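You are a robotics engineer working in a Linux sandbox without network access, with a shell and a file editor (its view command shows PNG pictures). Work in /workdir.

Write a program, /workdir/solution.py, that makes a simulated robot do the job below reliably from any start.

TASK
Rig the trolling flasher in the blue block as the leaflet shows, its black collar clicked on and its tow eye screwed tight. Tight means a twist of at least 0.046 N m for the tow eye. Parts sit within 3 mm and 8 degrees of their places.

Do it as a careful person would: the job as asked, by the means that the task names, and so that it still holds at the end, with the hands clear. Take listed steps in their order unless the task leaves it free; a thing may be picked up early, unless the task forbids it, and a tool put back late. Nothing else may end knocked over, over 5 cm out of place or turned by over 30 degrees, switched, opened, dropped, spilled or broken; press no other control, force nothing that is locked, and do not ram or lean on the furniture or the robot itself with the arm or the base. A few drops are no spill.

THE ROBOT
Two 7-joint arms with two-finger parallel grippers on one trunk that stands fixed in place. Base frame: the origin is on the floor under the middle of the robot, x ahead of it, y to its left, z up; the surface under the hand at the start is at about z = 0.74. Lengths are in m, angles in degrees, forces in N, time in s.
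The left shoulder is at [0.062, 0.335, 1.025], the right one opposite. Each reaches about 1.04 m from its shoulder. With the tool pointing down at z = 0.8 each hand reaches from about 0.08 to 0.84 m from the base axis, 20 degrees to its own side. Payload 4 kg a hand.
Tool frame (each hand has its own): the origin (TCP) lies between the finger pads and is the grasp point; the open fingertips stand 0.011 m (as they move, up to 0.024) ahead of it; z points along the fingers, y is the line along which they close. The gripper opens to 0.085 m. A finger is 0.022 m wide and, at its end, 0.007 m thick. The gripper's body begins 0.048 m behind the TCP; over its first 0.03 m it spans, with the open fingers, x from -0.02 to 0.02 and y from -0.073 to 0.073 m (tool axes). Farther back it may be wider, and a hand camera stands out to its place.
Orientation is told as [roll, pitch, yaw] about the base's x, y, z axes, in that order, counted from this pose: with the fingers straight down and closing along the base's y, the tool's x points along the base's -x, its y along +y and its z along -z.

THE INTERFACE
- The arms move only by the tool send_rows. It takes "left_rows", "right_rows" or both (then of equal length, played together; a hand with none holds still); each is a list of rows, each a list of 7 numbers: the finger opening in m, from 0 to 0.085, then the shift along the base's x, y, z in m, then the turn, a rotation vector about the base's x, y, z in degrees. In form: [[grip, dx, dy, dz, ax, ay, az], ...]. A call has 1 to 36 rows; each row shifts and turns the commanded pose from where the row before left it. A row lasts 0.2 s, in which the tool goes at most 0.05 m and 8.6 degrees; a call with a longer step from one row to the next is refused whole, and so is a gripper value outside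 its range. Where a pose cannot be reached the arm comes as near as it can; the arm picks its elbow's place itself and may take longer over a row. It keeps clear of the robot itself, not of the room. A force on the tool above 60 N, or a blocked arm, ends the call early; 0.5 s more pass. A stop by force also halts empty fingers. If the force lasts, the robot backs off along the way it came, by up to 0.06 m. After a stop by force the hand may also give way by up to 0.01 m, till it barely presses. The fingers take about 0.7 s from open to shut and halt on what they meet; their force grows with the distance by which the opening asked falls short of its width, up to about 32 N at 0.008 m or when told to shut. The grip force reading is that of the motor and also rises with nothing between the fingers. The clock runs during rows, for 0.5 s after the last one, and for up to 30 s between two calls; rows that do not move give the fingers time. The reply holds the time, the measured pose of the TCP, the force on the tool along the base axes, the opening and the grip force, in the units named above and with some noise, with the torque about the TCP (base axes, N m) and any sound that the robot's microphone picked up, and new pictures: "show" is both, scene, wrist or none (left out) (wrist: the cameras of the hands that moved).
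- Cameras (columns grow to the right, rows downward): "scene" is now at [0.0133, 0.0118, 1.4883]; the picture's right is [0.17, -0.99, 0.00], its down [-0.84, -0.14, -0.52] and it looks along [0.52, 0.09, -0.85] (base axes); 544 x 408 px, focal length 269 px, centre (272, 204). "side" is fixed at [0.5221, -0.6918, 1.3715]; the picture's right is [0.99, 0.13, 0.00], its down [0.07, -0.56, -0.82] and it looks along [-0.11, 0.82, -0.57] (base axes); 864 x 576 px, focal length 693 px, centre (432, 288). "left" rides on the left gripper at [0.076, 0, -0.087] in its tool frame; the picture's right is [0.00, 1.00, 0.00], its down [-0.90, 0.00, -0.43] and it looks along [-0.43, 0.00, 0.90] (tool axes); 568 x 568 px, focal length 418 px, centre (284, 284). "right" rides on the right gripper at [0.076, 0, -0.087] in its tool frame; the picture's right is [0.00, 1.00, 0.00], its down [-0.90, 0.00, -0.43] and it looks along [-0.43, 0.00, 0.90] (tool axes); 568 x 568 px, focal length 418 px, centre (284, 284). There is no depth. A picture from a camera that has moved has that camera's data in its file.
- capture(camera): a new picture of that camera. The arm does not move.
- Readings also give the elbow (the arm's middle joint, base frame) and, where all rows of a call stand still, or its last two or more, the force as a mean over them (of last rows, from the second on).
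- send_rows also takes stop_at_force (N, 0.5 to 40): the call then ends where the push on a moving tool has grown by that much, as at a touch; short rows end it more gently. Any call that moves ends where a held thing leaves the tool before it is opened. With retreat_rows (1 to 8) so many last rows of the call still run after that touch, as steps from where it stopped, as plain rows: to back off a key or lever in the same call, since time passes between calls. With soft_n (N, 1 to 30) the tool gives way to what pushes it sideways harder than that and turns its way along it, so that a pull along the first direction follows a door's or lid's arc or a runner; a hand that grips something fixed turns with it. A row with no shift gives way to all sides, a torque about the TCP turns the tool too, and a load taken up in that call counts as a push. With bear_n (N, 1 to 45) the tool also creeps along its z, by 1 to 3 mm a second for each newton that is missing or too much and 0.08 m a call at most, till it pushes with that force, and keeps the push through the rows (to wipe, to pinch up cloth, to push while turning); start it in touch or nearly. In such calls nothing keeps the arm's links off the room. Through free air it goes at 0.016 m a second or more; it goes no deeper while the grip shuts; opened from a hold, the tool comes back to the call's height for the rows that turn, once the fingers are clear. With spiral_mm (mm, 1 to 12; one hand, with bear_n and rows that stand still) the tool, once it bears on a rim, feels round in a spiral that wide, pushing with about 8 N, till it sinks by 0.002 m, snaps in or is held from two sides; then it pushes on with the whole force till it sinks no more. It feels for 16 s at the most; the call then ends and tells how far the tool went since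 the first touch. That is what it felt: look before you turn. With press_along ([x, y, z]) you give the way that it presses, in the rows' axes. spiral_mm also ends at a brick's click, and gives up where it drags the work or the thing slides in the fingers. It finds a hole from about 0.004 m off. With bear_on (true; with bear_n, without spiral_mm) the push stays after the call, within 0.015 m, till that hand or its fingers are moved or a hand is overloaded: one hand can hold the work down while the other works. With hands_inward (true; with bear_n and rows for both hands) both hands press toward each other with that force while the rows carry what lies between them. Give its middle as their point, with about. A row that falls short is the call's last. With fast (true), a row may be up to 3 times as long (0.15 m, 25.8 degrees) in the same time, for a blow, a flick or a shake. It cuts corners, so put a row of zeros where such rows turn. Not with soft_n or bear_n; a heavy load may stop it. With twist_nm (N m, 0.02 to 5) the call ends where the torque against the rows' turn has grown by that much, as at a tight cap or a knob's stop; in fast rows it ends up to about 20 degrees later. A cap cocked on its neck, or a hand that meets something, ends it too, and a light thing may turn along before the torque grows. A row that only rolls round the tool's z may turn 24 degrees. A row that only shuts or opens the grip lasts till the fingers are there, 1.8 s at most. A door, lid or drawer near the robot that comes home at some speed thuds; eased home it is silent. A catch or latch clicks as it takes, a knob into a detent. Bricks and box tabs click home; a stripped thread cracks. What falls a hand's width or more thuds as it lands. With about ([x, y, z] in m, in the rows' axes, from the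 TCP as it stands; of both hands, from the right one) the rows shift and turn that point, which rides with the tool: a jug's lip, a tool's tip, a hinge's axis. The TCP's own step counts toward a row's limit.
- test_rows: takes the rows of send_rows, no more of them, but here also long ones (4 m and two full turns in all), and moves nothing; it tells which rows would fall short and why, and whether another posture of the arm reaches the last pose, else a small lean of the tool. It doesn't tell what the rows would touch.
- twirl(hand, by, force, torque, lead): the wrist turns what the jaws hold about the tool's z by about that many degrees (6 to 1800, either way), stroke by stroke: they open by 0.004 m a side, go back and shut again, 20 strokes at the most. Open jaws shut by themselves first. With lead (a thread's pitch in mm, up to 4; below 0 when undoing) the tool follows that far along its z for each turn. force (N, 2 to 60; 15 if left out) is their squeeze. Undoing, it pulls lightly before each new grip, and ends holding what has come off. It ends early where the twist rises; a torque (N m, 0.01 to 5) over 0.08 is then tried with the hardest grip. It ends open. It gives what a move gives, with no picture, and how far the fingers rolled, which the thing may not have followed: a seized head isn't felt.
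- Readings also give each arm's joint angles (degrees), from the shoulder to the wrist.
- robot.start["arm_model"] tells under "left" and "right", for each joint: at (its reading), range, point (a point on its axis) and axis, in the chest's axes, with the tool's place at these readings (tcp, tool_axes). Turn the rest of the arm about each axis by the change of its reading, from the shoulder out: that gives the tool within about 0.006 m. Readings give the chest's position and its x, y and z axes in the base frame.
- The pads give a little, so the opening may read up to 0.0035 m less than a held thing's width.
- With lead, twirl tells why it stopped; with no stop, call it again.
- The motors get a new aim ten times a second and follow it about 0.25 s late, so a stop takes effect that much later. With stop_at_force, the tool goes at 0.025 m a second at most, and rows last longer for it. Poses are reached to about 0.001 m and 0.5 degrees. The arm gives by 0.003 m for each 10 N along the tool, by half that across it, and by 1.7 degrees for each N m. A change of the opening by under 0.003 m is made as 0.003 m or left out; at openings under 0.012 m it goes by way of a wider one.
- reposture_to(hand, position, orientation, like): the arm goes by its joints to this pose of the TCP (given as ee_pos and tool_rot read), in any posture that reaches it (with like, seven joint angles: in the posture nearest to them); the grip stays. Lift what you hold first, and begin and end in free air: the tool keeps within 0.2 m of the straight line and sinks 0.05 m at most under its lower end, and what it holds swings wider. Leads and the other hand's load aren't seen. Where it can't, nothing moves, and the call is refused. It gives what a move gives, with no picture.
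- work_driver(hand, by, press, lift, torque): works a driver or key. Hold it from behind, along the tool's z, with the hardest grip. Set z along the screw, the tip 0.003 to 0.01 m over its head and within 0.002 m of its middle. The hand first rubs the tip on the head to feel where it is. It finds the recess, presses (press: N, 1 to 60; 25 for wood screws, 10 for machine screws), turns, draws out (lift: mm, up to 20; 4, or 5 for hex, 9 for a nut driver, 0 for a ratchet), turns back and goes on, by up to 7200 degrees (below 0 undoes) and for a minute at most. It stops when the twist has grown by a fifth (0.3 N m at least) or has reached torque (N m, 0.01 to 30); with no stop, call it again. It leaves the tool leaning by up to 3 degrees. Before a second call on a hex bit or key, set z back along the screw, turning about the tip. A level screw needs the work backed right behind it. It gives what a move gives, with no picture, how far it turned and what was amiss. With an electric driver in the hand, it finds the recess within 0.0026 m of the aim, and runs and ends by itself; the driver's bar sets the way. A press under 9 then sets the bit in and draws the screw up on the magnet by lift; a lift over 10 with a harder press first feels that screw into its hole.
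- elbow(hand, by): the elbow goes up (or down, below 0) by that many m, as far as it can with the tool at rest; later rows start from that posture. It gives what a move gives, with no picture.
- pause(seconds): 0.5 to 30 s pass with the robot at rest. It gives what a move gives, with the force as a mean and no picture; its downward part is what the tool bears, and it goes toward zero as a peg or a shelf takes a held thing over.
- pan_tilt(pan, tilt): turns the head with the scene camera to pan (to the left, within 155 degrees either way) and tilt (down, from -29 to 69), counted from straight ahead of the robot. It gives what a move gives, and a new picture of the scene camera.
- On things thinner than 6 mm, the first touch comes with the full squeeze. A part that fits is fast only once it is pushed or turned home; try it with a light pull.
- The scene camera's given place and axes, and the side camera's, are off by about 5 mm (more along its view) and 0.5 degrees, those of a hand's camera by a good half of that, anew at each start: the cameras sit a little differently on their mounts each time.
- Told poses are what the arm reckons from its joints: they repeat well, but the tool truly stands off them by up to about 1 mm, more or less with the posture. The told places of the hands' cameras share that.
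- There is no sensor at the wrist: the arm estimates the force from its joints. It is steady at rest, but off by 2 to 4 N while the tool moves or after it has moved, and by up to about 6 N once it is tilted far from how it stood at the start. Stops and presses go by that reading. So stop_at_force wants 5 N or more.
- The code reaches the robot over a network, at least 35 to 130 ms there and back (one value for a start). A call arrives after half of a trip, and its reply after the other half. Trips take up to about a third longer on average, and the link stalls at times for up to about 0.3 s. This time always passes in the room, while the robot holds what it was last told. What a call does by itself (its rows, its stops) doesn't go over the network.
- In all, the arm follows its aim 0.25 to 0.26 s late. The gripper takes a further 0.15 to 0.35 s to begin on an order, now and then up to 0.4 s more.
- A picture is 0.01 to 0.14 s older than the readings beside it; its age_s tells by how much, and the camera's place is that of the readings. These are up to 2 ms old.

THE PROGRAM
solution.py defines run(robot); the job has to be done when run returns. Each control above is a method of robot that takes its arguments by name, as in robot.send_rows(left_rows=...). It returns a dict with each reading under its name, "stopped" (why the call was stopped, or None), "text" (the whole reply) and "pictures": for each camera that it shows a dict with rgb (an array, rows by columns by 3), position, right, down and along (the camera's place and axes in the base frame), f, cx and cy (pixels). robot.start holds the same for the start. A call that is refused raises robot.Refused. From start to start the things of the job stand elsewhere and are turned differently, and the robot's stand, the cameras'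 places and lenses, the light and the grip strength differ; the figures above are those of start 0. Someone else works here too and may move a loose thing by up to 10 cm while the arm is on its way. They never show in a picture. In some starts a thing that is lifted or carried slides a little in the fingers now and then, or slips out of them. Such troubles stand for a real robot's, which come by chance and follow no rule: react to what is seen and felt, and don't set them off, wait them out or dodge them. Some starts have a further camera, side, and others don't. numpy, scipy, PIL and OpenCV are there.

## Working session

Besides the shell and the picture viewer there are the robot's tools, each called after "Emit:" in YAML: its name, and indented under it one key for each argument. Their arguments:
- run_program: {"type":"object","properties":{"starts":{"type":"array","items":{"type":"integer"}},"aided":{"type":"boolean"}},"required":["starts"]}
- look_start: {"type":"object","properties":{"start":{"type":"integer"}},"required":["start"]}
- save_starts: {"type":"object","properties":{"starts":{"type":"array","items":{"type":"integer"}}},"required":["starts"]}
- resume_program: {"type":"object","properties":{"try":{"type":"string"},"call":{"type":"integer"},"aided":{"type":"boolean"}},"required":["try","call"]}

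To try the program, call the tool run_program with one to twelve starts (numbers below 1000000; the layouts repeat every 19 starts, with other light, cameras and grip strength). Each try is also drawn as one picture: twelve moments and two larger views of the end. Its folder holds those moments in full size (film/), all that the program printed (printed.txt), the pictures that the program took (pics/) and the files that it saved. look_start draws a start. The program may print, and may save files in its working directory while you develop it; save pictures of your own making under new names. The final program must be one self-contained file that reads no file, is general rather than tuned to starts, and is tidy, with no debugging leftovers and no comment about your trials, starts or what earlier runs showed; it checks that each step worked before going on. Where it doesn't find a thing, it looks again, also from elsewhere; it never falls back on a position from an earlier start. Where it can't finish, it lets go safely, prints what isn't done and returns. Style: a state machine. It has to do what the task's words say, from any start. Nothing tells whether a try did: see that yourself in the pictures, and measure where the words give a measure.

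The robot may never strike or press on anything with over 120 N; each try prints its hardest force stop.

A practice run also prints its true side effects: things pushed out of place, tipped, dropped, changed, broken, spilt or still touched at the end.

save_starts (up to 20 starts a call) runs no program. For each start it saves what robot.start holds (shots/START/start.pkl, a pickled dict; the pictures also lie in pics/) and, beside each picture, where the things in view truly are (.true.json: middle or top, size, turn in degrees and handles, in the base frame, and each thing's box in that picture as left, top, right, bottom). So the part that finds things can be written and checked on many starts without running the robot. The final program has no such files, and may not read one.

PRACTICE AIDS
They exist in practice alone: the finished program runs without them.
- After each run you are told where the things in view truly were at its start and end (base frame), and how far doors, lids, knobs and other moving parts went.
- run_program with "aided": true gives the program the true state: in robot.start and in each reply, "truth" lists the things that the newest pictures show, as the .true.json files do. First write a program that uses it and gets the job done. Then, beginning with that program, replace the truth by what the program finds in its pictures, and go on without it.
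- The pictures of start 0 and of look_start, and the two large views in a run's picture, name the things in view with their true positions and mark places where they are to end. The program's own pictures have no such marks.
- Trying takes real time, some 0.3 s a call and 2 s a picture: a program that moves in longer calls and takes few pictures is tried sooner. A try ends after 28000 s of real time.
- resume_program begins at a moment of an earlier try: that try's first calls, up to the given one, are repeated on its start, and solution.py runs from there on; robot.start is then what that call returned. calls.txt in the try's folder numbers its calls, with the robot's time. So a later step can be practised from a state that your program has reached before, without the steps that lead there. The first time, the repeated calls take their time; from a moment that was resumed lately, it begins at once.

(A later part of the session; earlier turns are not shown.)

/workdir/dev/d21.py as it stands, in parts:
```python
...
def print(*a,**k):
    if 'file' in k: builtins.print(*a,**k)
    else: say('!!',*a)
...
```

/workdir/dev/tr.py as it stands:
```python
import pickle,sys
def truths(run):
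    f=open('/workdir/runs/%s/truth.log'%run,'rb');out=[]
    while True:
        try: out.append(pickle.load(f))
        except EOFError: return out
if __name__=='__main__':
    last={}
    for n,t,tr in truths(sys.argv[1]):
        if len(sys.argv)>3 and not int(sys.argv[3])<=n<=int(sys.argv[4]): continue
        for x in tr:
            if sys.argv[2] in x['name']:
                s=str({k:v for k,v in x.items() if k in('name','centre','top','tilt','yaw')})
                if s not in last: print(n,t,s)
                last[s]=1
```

View /workdir/runs/022_start60/film.png

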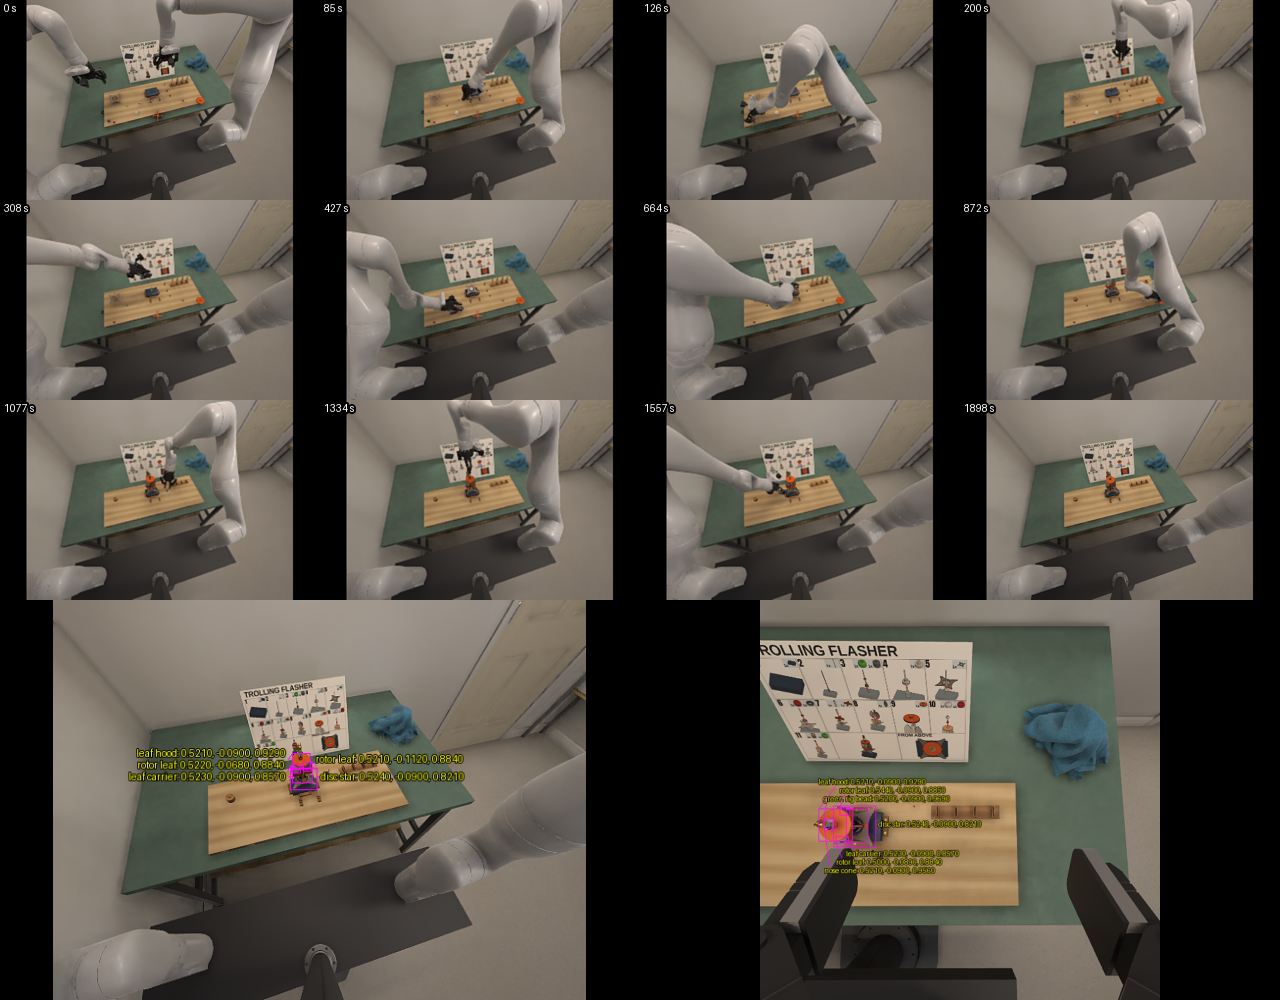

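View /tmp/m.png

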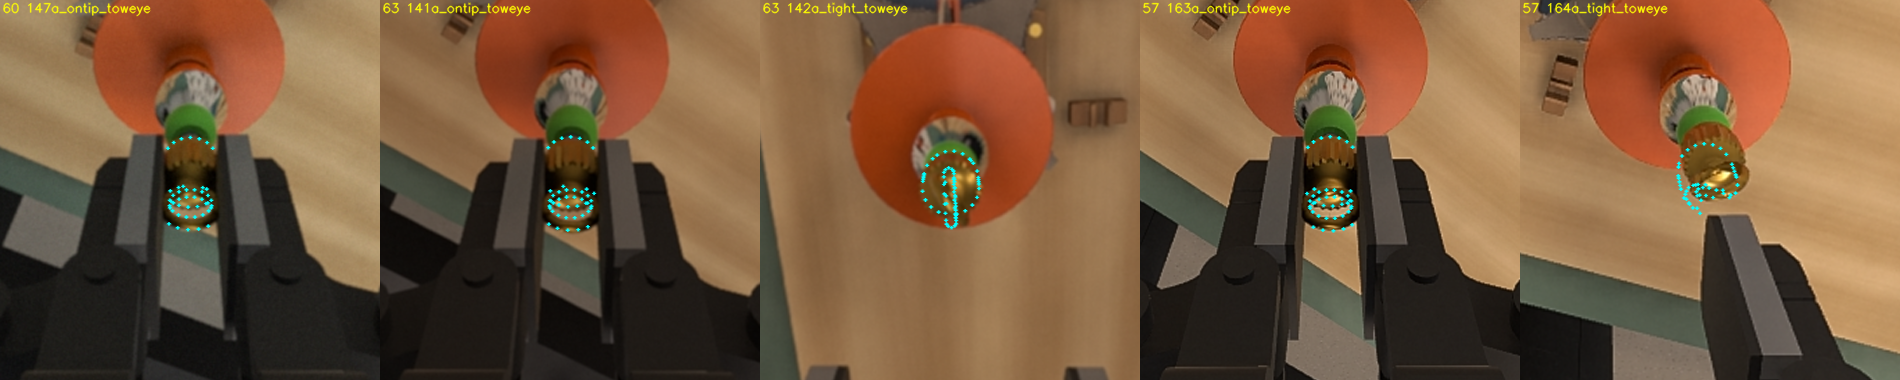

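```bash
cd /workdir; for s in 57 67; do python3 dev/tr.py 022_start$s "disc star" | awk '{print $1,$2,$(NF-3),$(NF-2),$(NF-1),$NF}' | uniq -f2 | tr '\n' ';' | cut -c1-900; echo; grep "== ck" runs/022_start$s/log.txt | grep -E "thread|slot_leaf|recover|start_eye|seat" | awk '{printf "%s:%s/%s ",$3,$4,$5}'; echo; done; echo; grep -A14 "ck .* thread 16" runs/022_start57/log.txt | head -50 | cut -c1-180; grep -B8 -A3 "STOP" runs/022_start59/log.txt | grep -B8 -A3 "60 N\|above" | head -24 | cut -c1-260
```

```text
4 19.1 'yaw': -90.0, 'tilt': 0};129 323.3 'yaw': -90.0, 'tilt': 1};167 405.3 'yaw': -90.0, 'tilt': 0};217 526.0 'yaw': -90.0, 'tilt': 1};292 692.7 'yaw': -101.0, 'tilt': 1};313 739.2 'yaw': -101.0, 'tilt': 2};336 788.8 'yaw': -99.0, 'tilt': 1};468 1080.7 'yaw': -99.0, 'tilt': 2};627 1626.0 'yaw': -101.0, 'tilt': 0};

53:thread/1 60:seat/1 82:thread/2 91:seat/2 105:thread/3 112:seat/3 126:thread/4 135:seat/4 151:thread/5 158:seat/5 180:thread/6 187:seat/6 203:thread/7 211:seat/7 228:thread/8 237:seat/8 253:slot_leaf/9 277:slot_leaf/10 301:slot_leaf/11 322:slot_leaf/12 349:thread/13 359:seat/13 391:thread/14 399:seat/14 415:thread/15 427:seat/15 458:thread/16 468:seat/16 483:recover/16 485:thread/16 495:seat/16 510:recover/16 512:thread/16 523:seat/16 538:recover/16 559:thread/16 566:seat/16 604:start_eye/17 
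4 19.4 'yaw': -90.0, 'tilt': 0};148 338.9 'yaw': -90.0, 'tilt': 1};192 429.3 'yaw': -92.0, 'tilt': 0};214 473.5 'yaw': -91.0, 'tilt': 1};236 523.0 'yaw': -92.0, 'tilt': 1};339 748.5 'yaw': -111.0, 'tilt': 1};353 776.5 'yaw': -111.0, 'tilt': 0};360 794.1 'yaw': -120.0, 'tilt': 1};384 844.3 'yaw': -118.0, 'tilt': 1};450 971.8 'yaw': -118.0, 'tilt': 2};514 1302.9 'yaw': -118.0, 'tilt': 1};

52:thread/1 59:seat/1 73:thread/2 81:seat/2 97:thread/3 104:seat/3 140:thread/4 148:seat/4 165:thread/5 172:seat/5 201:thread/6 208:seat/6 223:thread/7 230:seat/7 252:thread/8 261:seat/8 277:recover/9 305:slot_leaf/9 327:slot_leaf/10 348:slot_leaf/11 372:slot_leaf/12 394:thread/13 405:seat/13 419:thread/14 427:seat/14 441:thread/15 450:seat/15 466:thread/16 474:seat/16 490:start_eye/17 

== ck 458 thread 16 green bead t 1061.0
#133 shaft rod [0.5191 0.0616 0.9858] lean 1.2 yaw 90.1 d [-4.3 -0.3 -0.1] rot [ 0.1 -1.2  0. ] share 0.527 TRUE err [-1.7  1.8  1.4] tilt 1 yaw -90.0
#134 slid green bead [ 0.0076 -0.      0.0179] lean 112.6 yaw -0.7 d [ 0.5 -0.  -0.8] rot [-0.  -0.7 -0.1] share 0.929 TRUE err [-0.7  1.5  0.1] tilt 179 yaw -14.0
#135 held green bead [ 0.0073 -0.      0.0184] lean 112.6 yaw -0.7 d [ 0.2 -0.  -0.3] rot [-0.  -0.7 -0.1] share 0.928 TRUE err [-0.6  1.2 -0.3] tilt 179 yaw -14.0
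    settled l t 1076.7 [0.515  0.0811 0.9948] [-80  68] F [-0.3, 2.2, 0.9] o 0.0125 [-0.2  0.  -0.4]  
    lowered to 209.0: 1.2 short l t 1079.7 [0.5152 0.0811 0.9783] [-80  68] F [-2.3, 1.1, 4.7] o 0.0125   
#136 entered green bead [0.5187 0.0616 0.9781] lean 1.4 yaw -79.8  share 0.000 TRUE err [-0.3  1.6  0.1] tilt 178 yaw -14.0
== ck 468 seat 16 green bead t 1080.7
    lowered to 197.2: 12.7 short l t 1083.2 [0.5153 0.0814 0.9781] [-80  68] F [-0.1, 2.1, 1.6] o 0.0125  stopped in row 5 (left hand): the force  
    lowered to 197.2: 12.5 short l t 1088.0 [0.5164 0.0821 0.9779] [-80  68] F [-1.2, 1.2, 2.3] o 0.0125  stopped in row 11 (left hand): the force 
    lowered to 197.2: 12.6 short l t 1092.6 [0.5146 0.0817 0.9781] [-80  67] F [-2.0, 1.0, 1.1] o 0.0125  stopped in row 10 (left hand): the force 
    lowered to 197.2: 12.7 short l t 1097.3 [0.5148 0.0803 0.9782] [-80  67] F [0.2, -0.6, 1.0] o 0.0125  stopped in row 11 (left hand): the force 
    lowered to 197.2: 13.1 short l t 1101.9 [0.5159 0.0801 0.9786] [-80  67] F [-1.5, 0.3, 0.7] o 0.0125  stopped in row 10 (left hand): the force 
!! Step 17: the green bead does not go down to its place.
== ck 483 recover 16 green bead t 1103.1
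== ck 485 thread 16 green bead t 1105.4
    [REFUSED reposture_to] it found no way there; nothing moved {'hand': 'left', 'position': [0.21, 0.22, 0.9], 'orientation': [1.51, -40.08, 147.7], 'like': [24.65, 30.04, -12.25,
    [REFUSED reposture_to] it found no way there; nothing moved {'hand': 'left', 'position': [0.44, 0.08, 1.0], 'orientation': [0.5, 68.53, -159.53], 'like': [57.31, 31.47, -20.0, 
#137 shaft rod [0.5187 0.0598 0.9858] lean 1.4 yaw 90.1 d [-4.7 -2.1 -0.1] rot [ 0.5 -1.3  0. ] share 0.640 TRUE err [-0.9  0.9  1.4] tilt 1 yaw -90.0
#138 slid green bead [ 0.0072 -0.      0.0186] lean 110.5 yaw -0.8 d [-0.1  0.   0.2] rot [ 0.  -2.1  0. ] share 0.909 TRUE err [-1.3  0.1  0.2] tilt 179 yaw 87.0
#139 held green bead [ 0.0073 -0.      0.0185] lean 110.9 yaw -0.8 d [-0.   0.   0.1] rot [ 0.  -1.7  0. ] share 0.907 TRUE err [-1.3  0.1  0.3] tilt 179 yaw 87.0
    settled l t 1129.2 [0.4995 0.0529 0.9939] [20 70] F [2.3, 2.2, 3.6] o 0.0125 [-0.1  0.1 -0.3]  
    lowered to 209.0: 1.6 short l t 1132.2 [0.4995 0.0524 0.9778] [20 71] F [-0.8, 3.7, 7.7] o 0.0125   
#140 entered green bead [0.5182 0.0592 0.9785] lean 1.5 yaw 20.2  share 0.000 TRUE err [-0.8  0.2  0.5] tilt 177 yaw 87.0
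== ck 495 seat 16 green bead t 1133.2
    lowered to 197.2: 13.1 short l t 1135.6 [0.4993 0.0522 0.9775] [20 70] F [0.4, 2.8, 4.5] o 0.0125  stopped in row 5 (left hand): the force  
    lowered to 197.2: 13.4 short l t 1140.4 [0.5003 0.0536 0.9778] [20 71] F [1.4, 0.4, 4.4] o 0.0125  stopped in row 11 (left hand): the force 
    lowered to 197.2: 13.1 short l t 1145.0 [0.4986 0.0531 0.9775] [20 71] F [2.1, 1.7, 3.2] o 0.0125  stopped in row 10 (left hand): the force 
    lowered to 197.2: 13.3 short l t 1149.5 [0.4992 0.0517 0.9777] [20 71] F [1.6, 0.9, 4.7] o 0.0125  stopped in row 9 (left hand): the force  
    lowered to 197.2: 13.5 short l t 1154.2 [0.5005 0.0512 0.9779] [20 71] F [2.2, 2.1, 2.6] o 0.0125  stopped in row 11 (left hand): the force 
--
== ck 512 thread 16 green bead t 1157.7
    [REFUSED reposture_to] it found no way there; nothing moved {'hand': 'left', 'position': [0.28, 0.23, 0.9], 'orientation': [-1.14, -36.29, 150.8], 'like': [21.92, 32.07, -7.96,
    [REFUSED reposture_to] it found no way there; nothing moved {'hand': 'left', 'position': [0.55, 0.13, 1.05], 'orientation': [-3.93, 68.74, 96.33], 'like': [-10.86, 31.85, 0.28,
#141 shaft rod [0.519  0.0617 0.9858] lean 1.2 yaw 90.1 d [-4.3 -0.1 -0.1] rot [ 0.  -1.2 -0. ] share 0.594 TRUE err [-0.7  1.8  1.4] tilt 1 yaw -90.0
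#142 slid green bead [ 0.0075 -0.      0.0182] lean 110.8 yaw -0.8 d [ 0.3  0.  -0.3] rot [ 0.  -0.1  0. ] share 0.918 TRUE err [-0.3  0.9  0.7] tilt 178 yaw -13.0
#143 held green bead [ 0.0074 -0.      0.0184] lean 110.8 yaw -0.8 d [ 0.1  0.  -0.1] rot [ 0.  -0.1  0. ] share 0.916 TRUE err [-0.3  0.8  0.5] tilt 178 yaw -13.0
    settled l t 1182.3 [0.5153 0.0813 0.9943] [-80  69] F [-2.3, 2.0, -0.2] o 0.0125 [ 0.1  0.1 -0.2]  
    lowered to 209.0: 1.8 short l t 1185.3 [0.5152 0.081  0.9782] [-80  70] F [-0.1, 1.2, 3.7] o 0.0125   
#144 entered green bead [0.5186 0.0615 0.9787] lean 1.4 yaw -79.9  share 0.000 TRUE err [-0.4  1.5 -0.3] tilt 178 yaw -13.0
== ck 523 seat 16 green bead t 1186.3
    lowered to 197.2: 13.3 short l t 1188.8 [0.5149 0.081  0.9778] [-80  70] F [-1.2, 1.3, 2.1] o 0.0125  stopped in row 6 (left hand): the force  
    lowered to 197.2: 13.4 short l t 1193.6 [0.5162 0.082  0.9781] [-80  69] F [-1.0, 1.0, 1.0] o 0.0125  stopped in row 11 (left hand): the force 
    lowered to 197.2: 13.4 short l t 1198.5 [0.5141 0.082  0.978 ] [-80  70] F [-0.2, 0.0, 1.8] o 0.0125  stopped in row 11 (left hand): the force 
    lowered to 197.2: 13.6 short l t 1203.3 [0.5143 0.0804 0.9782] [-80  70] F [0.1, 1.4, 1.4] o 0.0125  stopped in row 11 (left hand): the force 
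    lowered to 197.2: 13.5 short l t 1208.0 [0.5161 0.0807 0.9782] [-80  69] F [-0.8, 1.8, 2.4] o 0.0125  stopped in row 11 (left hand): the force 
--
== ck 559 thread 16 green bead t 1262.7
#149 shaft rod [0.5181 0.0603 0.9858] lean 1.5 yaw 90.1 d [-5.2 -1.6 -0.1] rot [ 0.4 -1.4  0. ] share 0.661 TRUE err [-2.2  1.1  1.4] tilt 1 yaw -90.0
#150 slid green bead [ 0.0071 -0.      0.0198] lean 121.0 yaw 0.1 d [ 0.2 -0.  -0.4] rot [-0.   0.1 -0.1] share 0.867 TRUE err [-0.7  0.7  0.1] tilt 179 yaw -57.0
== ck 382 approach 14 red bead t 880.3
#114 located red bead [0.3064 0.1543 0.7448] lean 0.0 yaw -0.2 d [ 0.1  0.5 -0.2] rot [-0.  0.  0.] share 0.891 TRUE err [-0.6 -0.7 -0.2] tilt 0 yaw -61.0
== ck 387 approach 14 red bead t 892.8
== ck 387 take 14 red bead t 892.8
    shut l t 906.0 [0.3068 0.1542 0.7646] [0 0] F [1.2, 1.8, 0.6] o 0.0127 [ 0.4 -0.1 -0.2]  
#115 slid red bead [-0.0002  0.0001  0.0189] lean 178.9 yaw 0.2 d [ 0.2  0.1 -0.9] rot [ 0.2 -1.1  0. ] share 0.866 TRUE err [ 0.3 -0.5  0.6] tilt 0 yaw -61.0
#116 held red bead [-0.0005  0.0001  0.0194] lean 179.6 yaw 0.2 d [-0.1  0.1 -0.4] rot [ 0.2 -0.4  0. ] share 0.857 TRUE err [ 0.  -0.5  0.1] tilt 0 yaw -61.0
== ck 395 set_down 14 red bead t 907.8
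    [STOP 398] stopped in row 13 (left hand): the force on the tool passed its limit at 60 N (the readings are from after the stop); the commanded pose is now the measured one [0.257, 0.1629, 1.3571] [0.059, -0.3351, 1.446]
    set down l t 913.9 [0.4047 0.0625 0.7829] [12  2] F [-0.1, 2.0, 4.6] o 0.0127 [ 1.1 -1.1  0.1] stopped in row 13 (left hand): the force stops so far: 1, the hardest at 60 N
== ck 400 approach 14 red bead t 916.7
#117 located red bead [0.4063 0.0639 0.7634] lean 0.0 yaw -0.2 d [1.4 1.5 0.4] rot [  0.   -0.  -11.6] share 0.656 TRUE err [0.3 0.9 0.4] tilt 0 yaw -54.0
--
    twirl r t 1222.2 [ 0.5307 -0.0392  1.0093] [-28  -1] F [1.4, 0.6, 0.1] o 0.0196   stops so far: 1, the hardest at 60 N | fingers rolled: 240.0 | strokes: 3
    twirl r t 1242.4 [ 0.5294 -0.0389  1.0087] [-88   0] F [1.0, 0.8, 0.6] o 0.0196   stops so far: 1, the hardest at 60 N | fingers rolled: 240.0 | strokes: 3
    twirl r t 1262.1 [ 0.528  -0.0379  1.0079] [-148    2] F [0.3, 0.7, 2.3] o 0.0196   stops so far: 1, the hardest at 60 N | fingers rolled: 240.0 | strokes: 2
    twirl r t 1292.6 [ 0.5284 -0.0379  1.0074] [-27  -2] F [1.9, -0.3, 0.7] o 0.0196   stops so far: 1, the hardest at 60 N | fingers rolled: 240.0 | strokes: 3
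    twirl r t 1313.1 [ 0.5304 -0.0384  1.0069] [-88   0] F [1.7, 0.7, 1.6] o 0.0196   stops so far: 1, the hardest at 60 N | fingers rolled: 240.0 | strokes: 3
    twirl r t 1342.4 [ 0.5306 -0.0384  1.0064] [33 -2] F [1.0, 1.8, 0.3] o 0.0196   stops so far: 1, the hardest at 60 N | fingers rolled: 240.0 | strokes: 3
    twirl r t 1362.6 [ 0.5319 -0.0394  1.0058] [-28  -2] F [-0.6, 0.0, 0.9] o 0.0196   stops so far: 1, the hardest at 60 N | fingers rolled: 240.0 | strokes: 3
    twirl r t 1382.7 [ 0.5319 -0.0386  1.0055] [-88   0] F [-0.2, 2.0, 2.3] o 0.0196   stops so far: 1, the hardest at 60 N | fingers rolled: 240.0 | strokes: 3
    [STOP 525] the twist at the wrist rose to the torque asked for [0.06, 0.3359, 1.446] [0.2922, -0.221, 1.358]
    twirl r t 1419.6 [ 0.5316 -0.0394  1.0058] [33 -2] F [0.6, 0.9, 0.1] o 0.0196  the twist at the wrist rose to the torqu stops so far: 1, the hardest at 60 N | fingers rolled: 230.0 | strokes: 4
    [STOP 526] the twist at the wrist rose to the torque asked for [0.06, 0.3359, 1.446] [0.291, -0.2178, 1.358]
```

```bash
cd /workdir; grep -A24 "ck .* take 7 " runs/022_start68/log.txt | head -36 | cut -c1-190; echo; grep -B3 -A32 "slipped" runs/022_start67/log.txt | grep -v kept | cut -c1-190; echo; for s in 57 58 59 60 61 62 63 64 65 66 67 68; do awk '/== ck/{n=$5} /lowered/{a[n]=$4} END{for(i=1;i<18;i++) printf "%s ",a[i]; print ""}' runs/022_start$s/log.txt; done; grep -h " rigged " runs/022_start*/log.txt | sed 's/\[.*share//; s/#[0-9]* rigged//' | awk '{k=$1$2; for(i=2;i<=NF;i++) if($i ~ /^0\./){v=$i;break}; sub(/[0-9.]+$/,"",k); if(!(k in m)||v<m[k])m[k]=v} END{for(k in m) print k,m[k]}'
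```

```text
== ck 213 take 7 leaf carrier t 518.9
    shut l t 533.7 [ 0.3112 -0.0699  0.7969] [-139   33] F [-0.8, -0.4, -1.6] o 0.0149 [ 0.9 -0.6  0.2]  
#069 slid leaf carrier [-0.0072  0.0001  0.0221] lean 135.4 yaw 178.6 d [-0.8  0.1  2.1] rot [ 0.6  7.4 -0.8] share 0.486 TRUE err [-0.4  0.3  0.2] tilt 20 yaw -48.0
#070 held leaf carrier [-0.0066  0.0002  0.0194] lean 125.6 yaw 178.3 d [-0.2  0.2 -0.6] rot [ 1.  -2.4 -0.3] share 0.528 TRUE err [1.  2.7 3.2] tilt 20 yaw -48.0
== ck 221 thread 7 leaf carrier t 535.5
#071 shaft rod [ 0.5293 -0.0899  0.9862] lean 1.4 yaw 90.0 d [ 4.9  1.9 -0.1] rot [-0.5  1.3  0. ] share 0.912 TRUE err [-1.3 -0.8  1.7] tilt 1 yaw 90.0
#072 slid leaf carrier [-0.0054  0.0002  0.0189] lean 132.5 yaw 179.3 d [ 1.2  0.1 -0.5] rot [-0.2  7.   0.6] share 0.512 TRUE err [0.6 2.1 2.6] tilt 12 yaw -1.0
#073 held leaf carrier [-0.0054  0.0002  0.0189] lean 132.5 yaw 179.3 d [ 1.2  0.1 -0.5] rot [-0.2  7.   0.6] share 0.512 TRUE err [0.6 2.1 2.6] tilt 12 yaw -1.0
    settled l t 549.0 [ 0.5312 -0.0792  1.0342] [-91  48] F [-2.2, -2.1, 0.5] o 0.0152 [-0.2 -0.1 -0.6]  
    lowered to 209.0: 15.8 short l t 551.1 [ 0.5314 -0.0797  1.0326] [-91  48] F [-1.9, -2.5, 1.4] o 0.0152  stopped in row 7 (left hand): the force  
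!! Step 8: the leaf carrier does not go over the shaft.
== ck 229 recover 7 leaf carrier t 551.1
== ck 231 thread 7 leaf carrier t 553.4
#074 shaft rod [ 0.5292 -0.0893  0.9862] lean 1.4 yaw 90.0 d [ 4.8  2.4 -0.1] rot [-0.6  1.3  0. ] share 0.896 TRUE err [-1.3 -0.6  1.7] tilt 1 yaw 90.0
#075 slid leaf carrier [-0.0031  0.0003  0.0171] lean 142.0 yaw 179.7 d [ 2.4  0.1 -1.8] rot [0.2 9.5 0.6] share 0.602 TRUE err [0.4 1.  6.2] tilt 4 yaw 90.0
#076 held leaf carrier [-0.0053  0.0003  0.018 ] lean 132.9 yaw 179.3 d [ 0.1  0.1 -0.9] rot [0.4 0.4 0.5] share 0.577 TRUE err [-2.3  1.   3.8] tilt 4 yaw 90.0
    settled l t 577.6 [ 0.5211 -0.0879  1.0344] [ 0 46] F [0.6, 1.0, 1.2] o 0.0152 [ 0.2 -0.  -0.1]  
    lowered to 209.0: 16.4 short l t 579.5 [ 0.5211 -0.0879  1.0329] [ 0 46] F [-0.6, 0.5, 2.3] o 0.0152  stopped in row 7 (left hand): the force  
!! Step 8: the leaf carrier does not go over the shaft.
== ck 242 recover 7 leaf carrier t 579.5
== ck 244 thread 7 leaf carrier t 581.8
#077 shaft rod [ 0.5291 -0.0895  0.9862] lean 1.4 yaw 90.0 d [ 4.7  2.2 -0.1] rot [-0.6  1.3 -0. ] share 0.841 TRUE err [-1.4 -0.6  1.7] tilt 1 yaw 90.0
#078 slid leaf carrier [-0.0073  0.0005  0.02  ] lean 134.4 yaw 178.4 d [-2.   0.2  2. ] rot [-0.2  1.5 -1.1] share 0.510 TRUE err [-0.5  1.3  1.6] tilt 5 yaw 3.0
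#079 held leaf carrier [-0.0056  0.0004  0.0185] lean 133.5 yaw 179.0 d [-0.3  0.1  0.4] rot [-0.   0.6 -0.4] share 0.488 TRUE err [-0.2  1.5  3.9] tilt 5 yaw 3.0
    settled l t 602.0 [ 0.5315 -0.0794  1.0349] [-91  47] F [-2.2, -0.3, 0.4] o 0.0149 [0.3 0.  0.1]  

== ck 272 take 9 leaf t 607.8
    shut r t 614.5 [ 0.5611 -0.2615  0.8524] [ 0 -7] F [-1.2, -0.9, 0.6] o 0.001 [ 0.5 -0.6  0.1]  
    [STOP 277] stopped in row 5 (right hand): the held thing left the tool; the commanded pose is now the measured one [0.061, 0.3349, 1.4458] [0.324, -0.306, 1.3508]
!! Step 10: the leaf slipped from the fingers.
== ck 277 recover 9 leaf t 615.7
== ck 279 survey 9 leaf t 618.4
#096 survey leaf [ 0.5585 -0.2616  0.8346] lean 0.9 yaw -1.8  share 0.696 
== ck 297 next_part 9 leaf t 652.4
== ck 297 approach 9 leaf t 652.4
#097 located leaf [ 0.5576 -0.2618  0.8343] lean 1.9 yaw -0.6 d [-0.9 -0.2 -0.2] rot [1.2 0.3 1.2] share 0.576 TRUE err [-2.2  0.1  0.4] tilt 1 yaw 0.0
== ck 300 approach 9 leaf t 663.4
== ck 300 take 9 leaf t 663.4
    shut r t 670.2 [ 0.5584 -0.262   0.8518] [-1 -8] F [-0.4, -0.4, 1.7] o 0.001 [-0.2  0.4  0.1]  
== ck 305 slot_leaf 9 leaf t 671.9
#098 rotor leaf carrier [0.5273 0.0605 0.8693] lean 1.0 yaw 0.1 d [-0.7 -0.5 -0.4] rot [-1.2 -1.7 -0.3] share 0.458 TRUE err [-0.7  0.3  1.3] tilt 1 yaw -179.0
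#099 over leaf [0.5274 0.0393 0.9365] lean 0.7 yaw -90.1  share 0.000 TRUE err [ 0.4  1.9 -0.5] tilt 1 yaw -90.0
    in r t 693.8 [0.5277 0.0389 0.9316] [-90  -7] F [-0.8, -0.5, 5.8] o 0.001 [ 0.7  0.4 -0.5]  
#100 rigged leaf [0.5297 0.0365 0.914 ] lean 3.8 yaw -91.6 d [ 2.6 -2.7 -0.7] rot [ 4.4  1.8 -1.6] share 0.748 TRUE err [-0.1 -0.7  0. ] tilt 2 yaw -88.0
== ck 317 next_part 10 leaf t 698.9
== ck 317 approach 10 leaf t 698.9
#101 located leaf [ 0.5605 -0.2157  0.8351] lean 0.4 yaw 0.5 d [ 1.1 -0.7  1.6] rot [-0.4 -0.   4.4] share 0.732 TRUE err [-0.5 -0.9  1.1] tilt 1 yaw 0.0
== ck 321 approach 10 leaf t 709.1
== ck 321 take 10 leaf t 709.1
    shut r t 716.9 [ 0.5616 -0.2154  0.8529] [ 0 -8] F [-1.0, 0.1, 1.3] o 0.001 [-0.1  0.2  0.4]  
== ck 327 slot_leaf 10 leaf t 718.6
#102 rotor leaf carrier [0.5262 0.0606 0.869 ] lean 0.3 yaw -0.0 d [-1.1  0.2 -0.4] rot [ 0.8  0.  -0.1] share 0.427 TRUE err [-1.7  0.6  1. ] tilt 1 yaw -179.0
#103 over leaf [0.5035 0.0606 0.9359] lean 0.4 yaw 179.9  share 0.000 TRUE err [0.7 0.6 0.9] tilt 2 yaw -180.0
    in r t 740.4 [0.502  0.0616 0.9325] [180  -8] F [-2.4, 0.4, 2.2] o 0.001 [-0.8  0.7  0.9] stopped in row 22 (right hand): the forc 

4.7 5.0 2.9 1.5 5.2 4.2 3.3 2.5     2.8 6.7 4.0 7.7 7.7 
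0.2 3.7 4.0 2.5 6.4 4.3 3.9 2.0     2.7 5.1 5.1   
3.7 4.3 3.0 0.9 5.2 3.1 2.7 0.9     2.1 4.1 4.3 3.5 7.8 
4.3 4.6 3.5 2.4 6.1 4.7 1.8 3.2     2.6 4.0 4.4 3.8 8.9 
4.0 4.8 3.8 6.2 6.8 4.5 2.7 3.4          
3.0 5.0 3.6 1.8 6.2 3.7 3.2 2.8     2.0 3.4 4.9 3.8 7.9 
3.8 7.0 4.6 3.0 6.8 5.5 4.2 3.6     3.2 5.4 6.8 4.9 9.3 
3.7 3.7 2.7 4.8 5.3 4.3 1.3 2.1     1.8 4.0 4.9 3.1 8.1 
3.0 4.7 3.3 1.8 5.3 2.7 1.4 1.7     1.6 4.0 7.7 2.5 7.1 
3.6 4.7 2.4 3.1 4.8 3.4 1.4 2.3     1.6 4.3 3.1 3.7 5.0 
4.0 4.5 3.4 2.0 5.7 4.4 1.8 2.7     2.4 3.6 4.4 2.8 8.2 
4.0 3.9 3.5 2.5 5.8 2.8 6.5 1.7          
leafhood 0.262
coretube 0.516
shaft 0.065
greenbead 0.520
leafcarrier 0.414
keelweight 0.578
leaf 0.559
discstar 0.655
redbead 0.465
nosecone 0.438
collar 0.379
starbush 0.745
```

```bash
cd /workdir; for s in 57 67; do grep -E "turned|  in [lr]|ck .* slot_leaf" runs/022_start$s/log.txt | cut -c1-70 | tr '\n' '|'; echo; done; grep -E "located leaf carrier|survey leaf carrier" runs/022_start6[08]/log.txt | cut -c1-200; python3 dev/show.py 022:68 '06[789]?_*carrier' '07[036]?_*carrier' -c 5 -s 380;  python3 -c "
import cv2
im=cv2.imread('/workdir/runs/022_start67/film.png');print(im.shape)
a=cv2.resize(im[640:860,200:420],None,fx=3.5,fy=3.5,interpolation=cv2.INTER_CUBIC);b=cv2.imread('/workdir/start0/pics/000_right.png');b=cv2.resize(b,(770,770))
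cv2.imwrite('/tmp/m2.png',cv2.hconcat([a,b]))"
```

```text
== ck 253 slot_leaf 9 leaf t 604.9|    in r t 630.7 [0.5218 0.0385 0.932 ] [-90  -7] F [0.2, 1.3, 5.7] o |== ck 277 slot_leaf 10 leaf t 656.6|    in r t 684.1 [0.5021 0.0618 0.9314] [-180   -7] F [-1.6, 2.2, -0.3|    turned -60 r t 688.1 [0.5129 0.0803 0.9325] [120  -8] F [0.4, 2.9,|== ck 301 slot_leaf 11 leaf t 711.1|    in r t 729.6 [0.5336 0.0411 0.9318] [-59  -7] F [-1.9, 1.0, 5.5] o|    turned -77 r t 734.6 [0.5048 0.0444 0.9308] [-135   -9] F [-1.1, 2|== ck 322 slot_leaf 12 leaf t 759.9|    in r t 781.0 [0.5394 0.0462 0.9324] [-42  -7] F [1.4, 2.3, 0.6] o |    turned 42 r t 784.2 [0.5439 0.0615 0.9338] [ 0 -7] F [-0.4, 1.7, 0|
== ck 305 slot_leaf 9 leaf t 671.9|    in r t 693.8 [0.5277 0.0389 0.9316] [-90  -7] F [-0.8, -0.5, 5.8] |== ck 327 slot_leaf 10 leaf t 718.6|    in r t 740.4 [0.502  0.0616 0.9325] [180  -8] F [-2.4, 0.4, 2.2] o|    turned -60 r t 744.3 [0.5153 0.0811 0.9333] [120  -8] F [-2.0, -1.|== ck 348 slot_leaf 11 leaf t 766.3|    in r t 784.7 [0.5394 0.0419 0.9324] [-57  -8] F [-3.1, -0.1, 0.6] |    turned -77 r t 789.7 [0.5084 0.044  0.9339] [-135   -8] F [0.4, -0|== ck 372 slot_leaf 12 leaf t 819.8|    in r t 836.7 [0.5434 0.0452 0.933 ] [-43  -8] F [-1.2, -0.8, 2.8] |    turned 43 r t 839.8 [0.5489 0.0615 0.9339] [ 0 -8] F [-1.3, -0.3, |
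runs/022_start60/log.txt:#004 survey leaf carrier [ 0.312  -0.0849  0.7787] lean 22.4 yaw 80.0  share 0.724 
runs/022_start60/log.txt:#074 located leaf carrier [ 0.3117 -0.085   0.7785] lean 20.3 yaw 81.0 d [-0.3 -0.2 -0.2] rot [-0.4  2.2  1.2] share 0.692 TRUE err [ 0.5 -0.1 -0.8] tilt 21 yaw -12.0
runs/022_start68/log.txt:#004 survey leaf carrier [ 0.3116 -0.0777  0.7787] lean 26.5 yaw 48.1  share 0.777 
runs/022_start68/log.txt:#068 located leaf carrier [ 0.3109 -0.0771  0.7771] lean 27.0 yaw 47.4 d [-0.7  0.6 -1.5] rot [ 1.3 -0.5 -0.5] share 0.681 TRUE err [-0.1  1.1 -0.7] tilt 27 yaw -48.0
(1000, 1280, 3)
```

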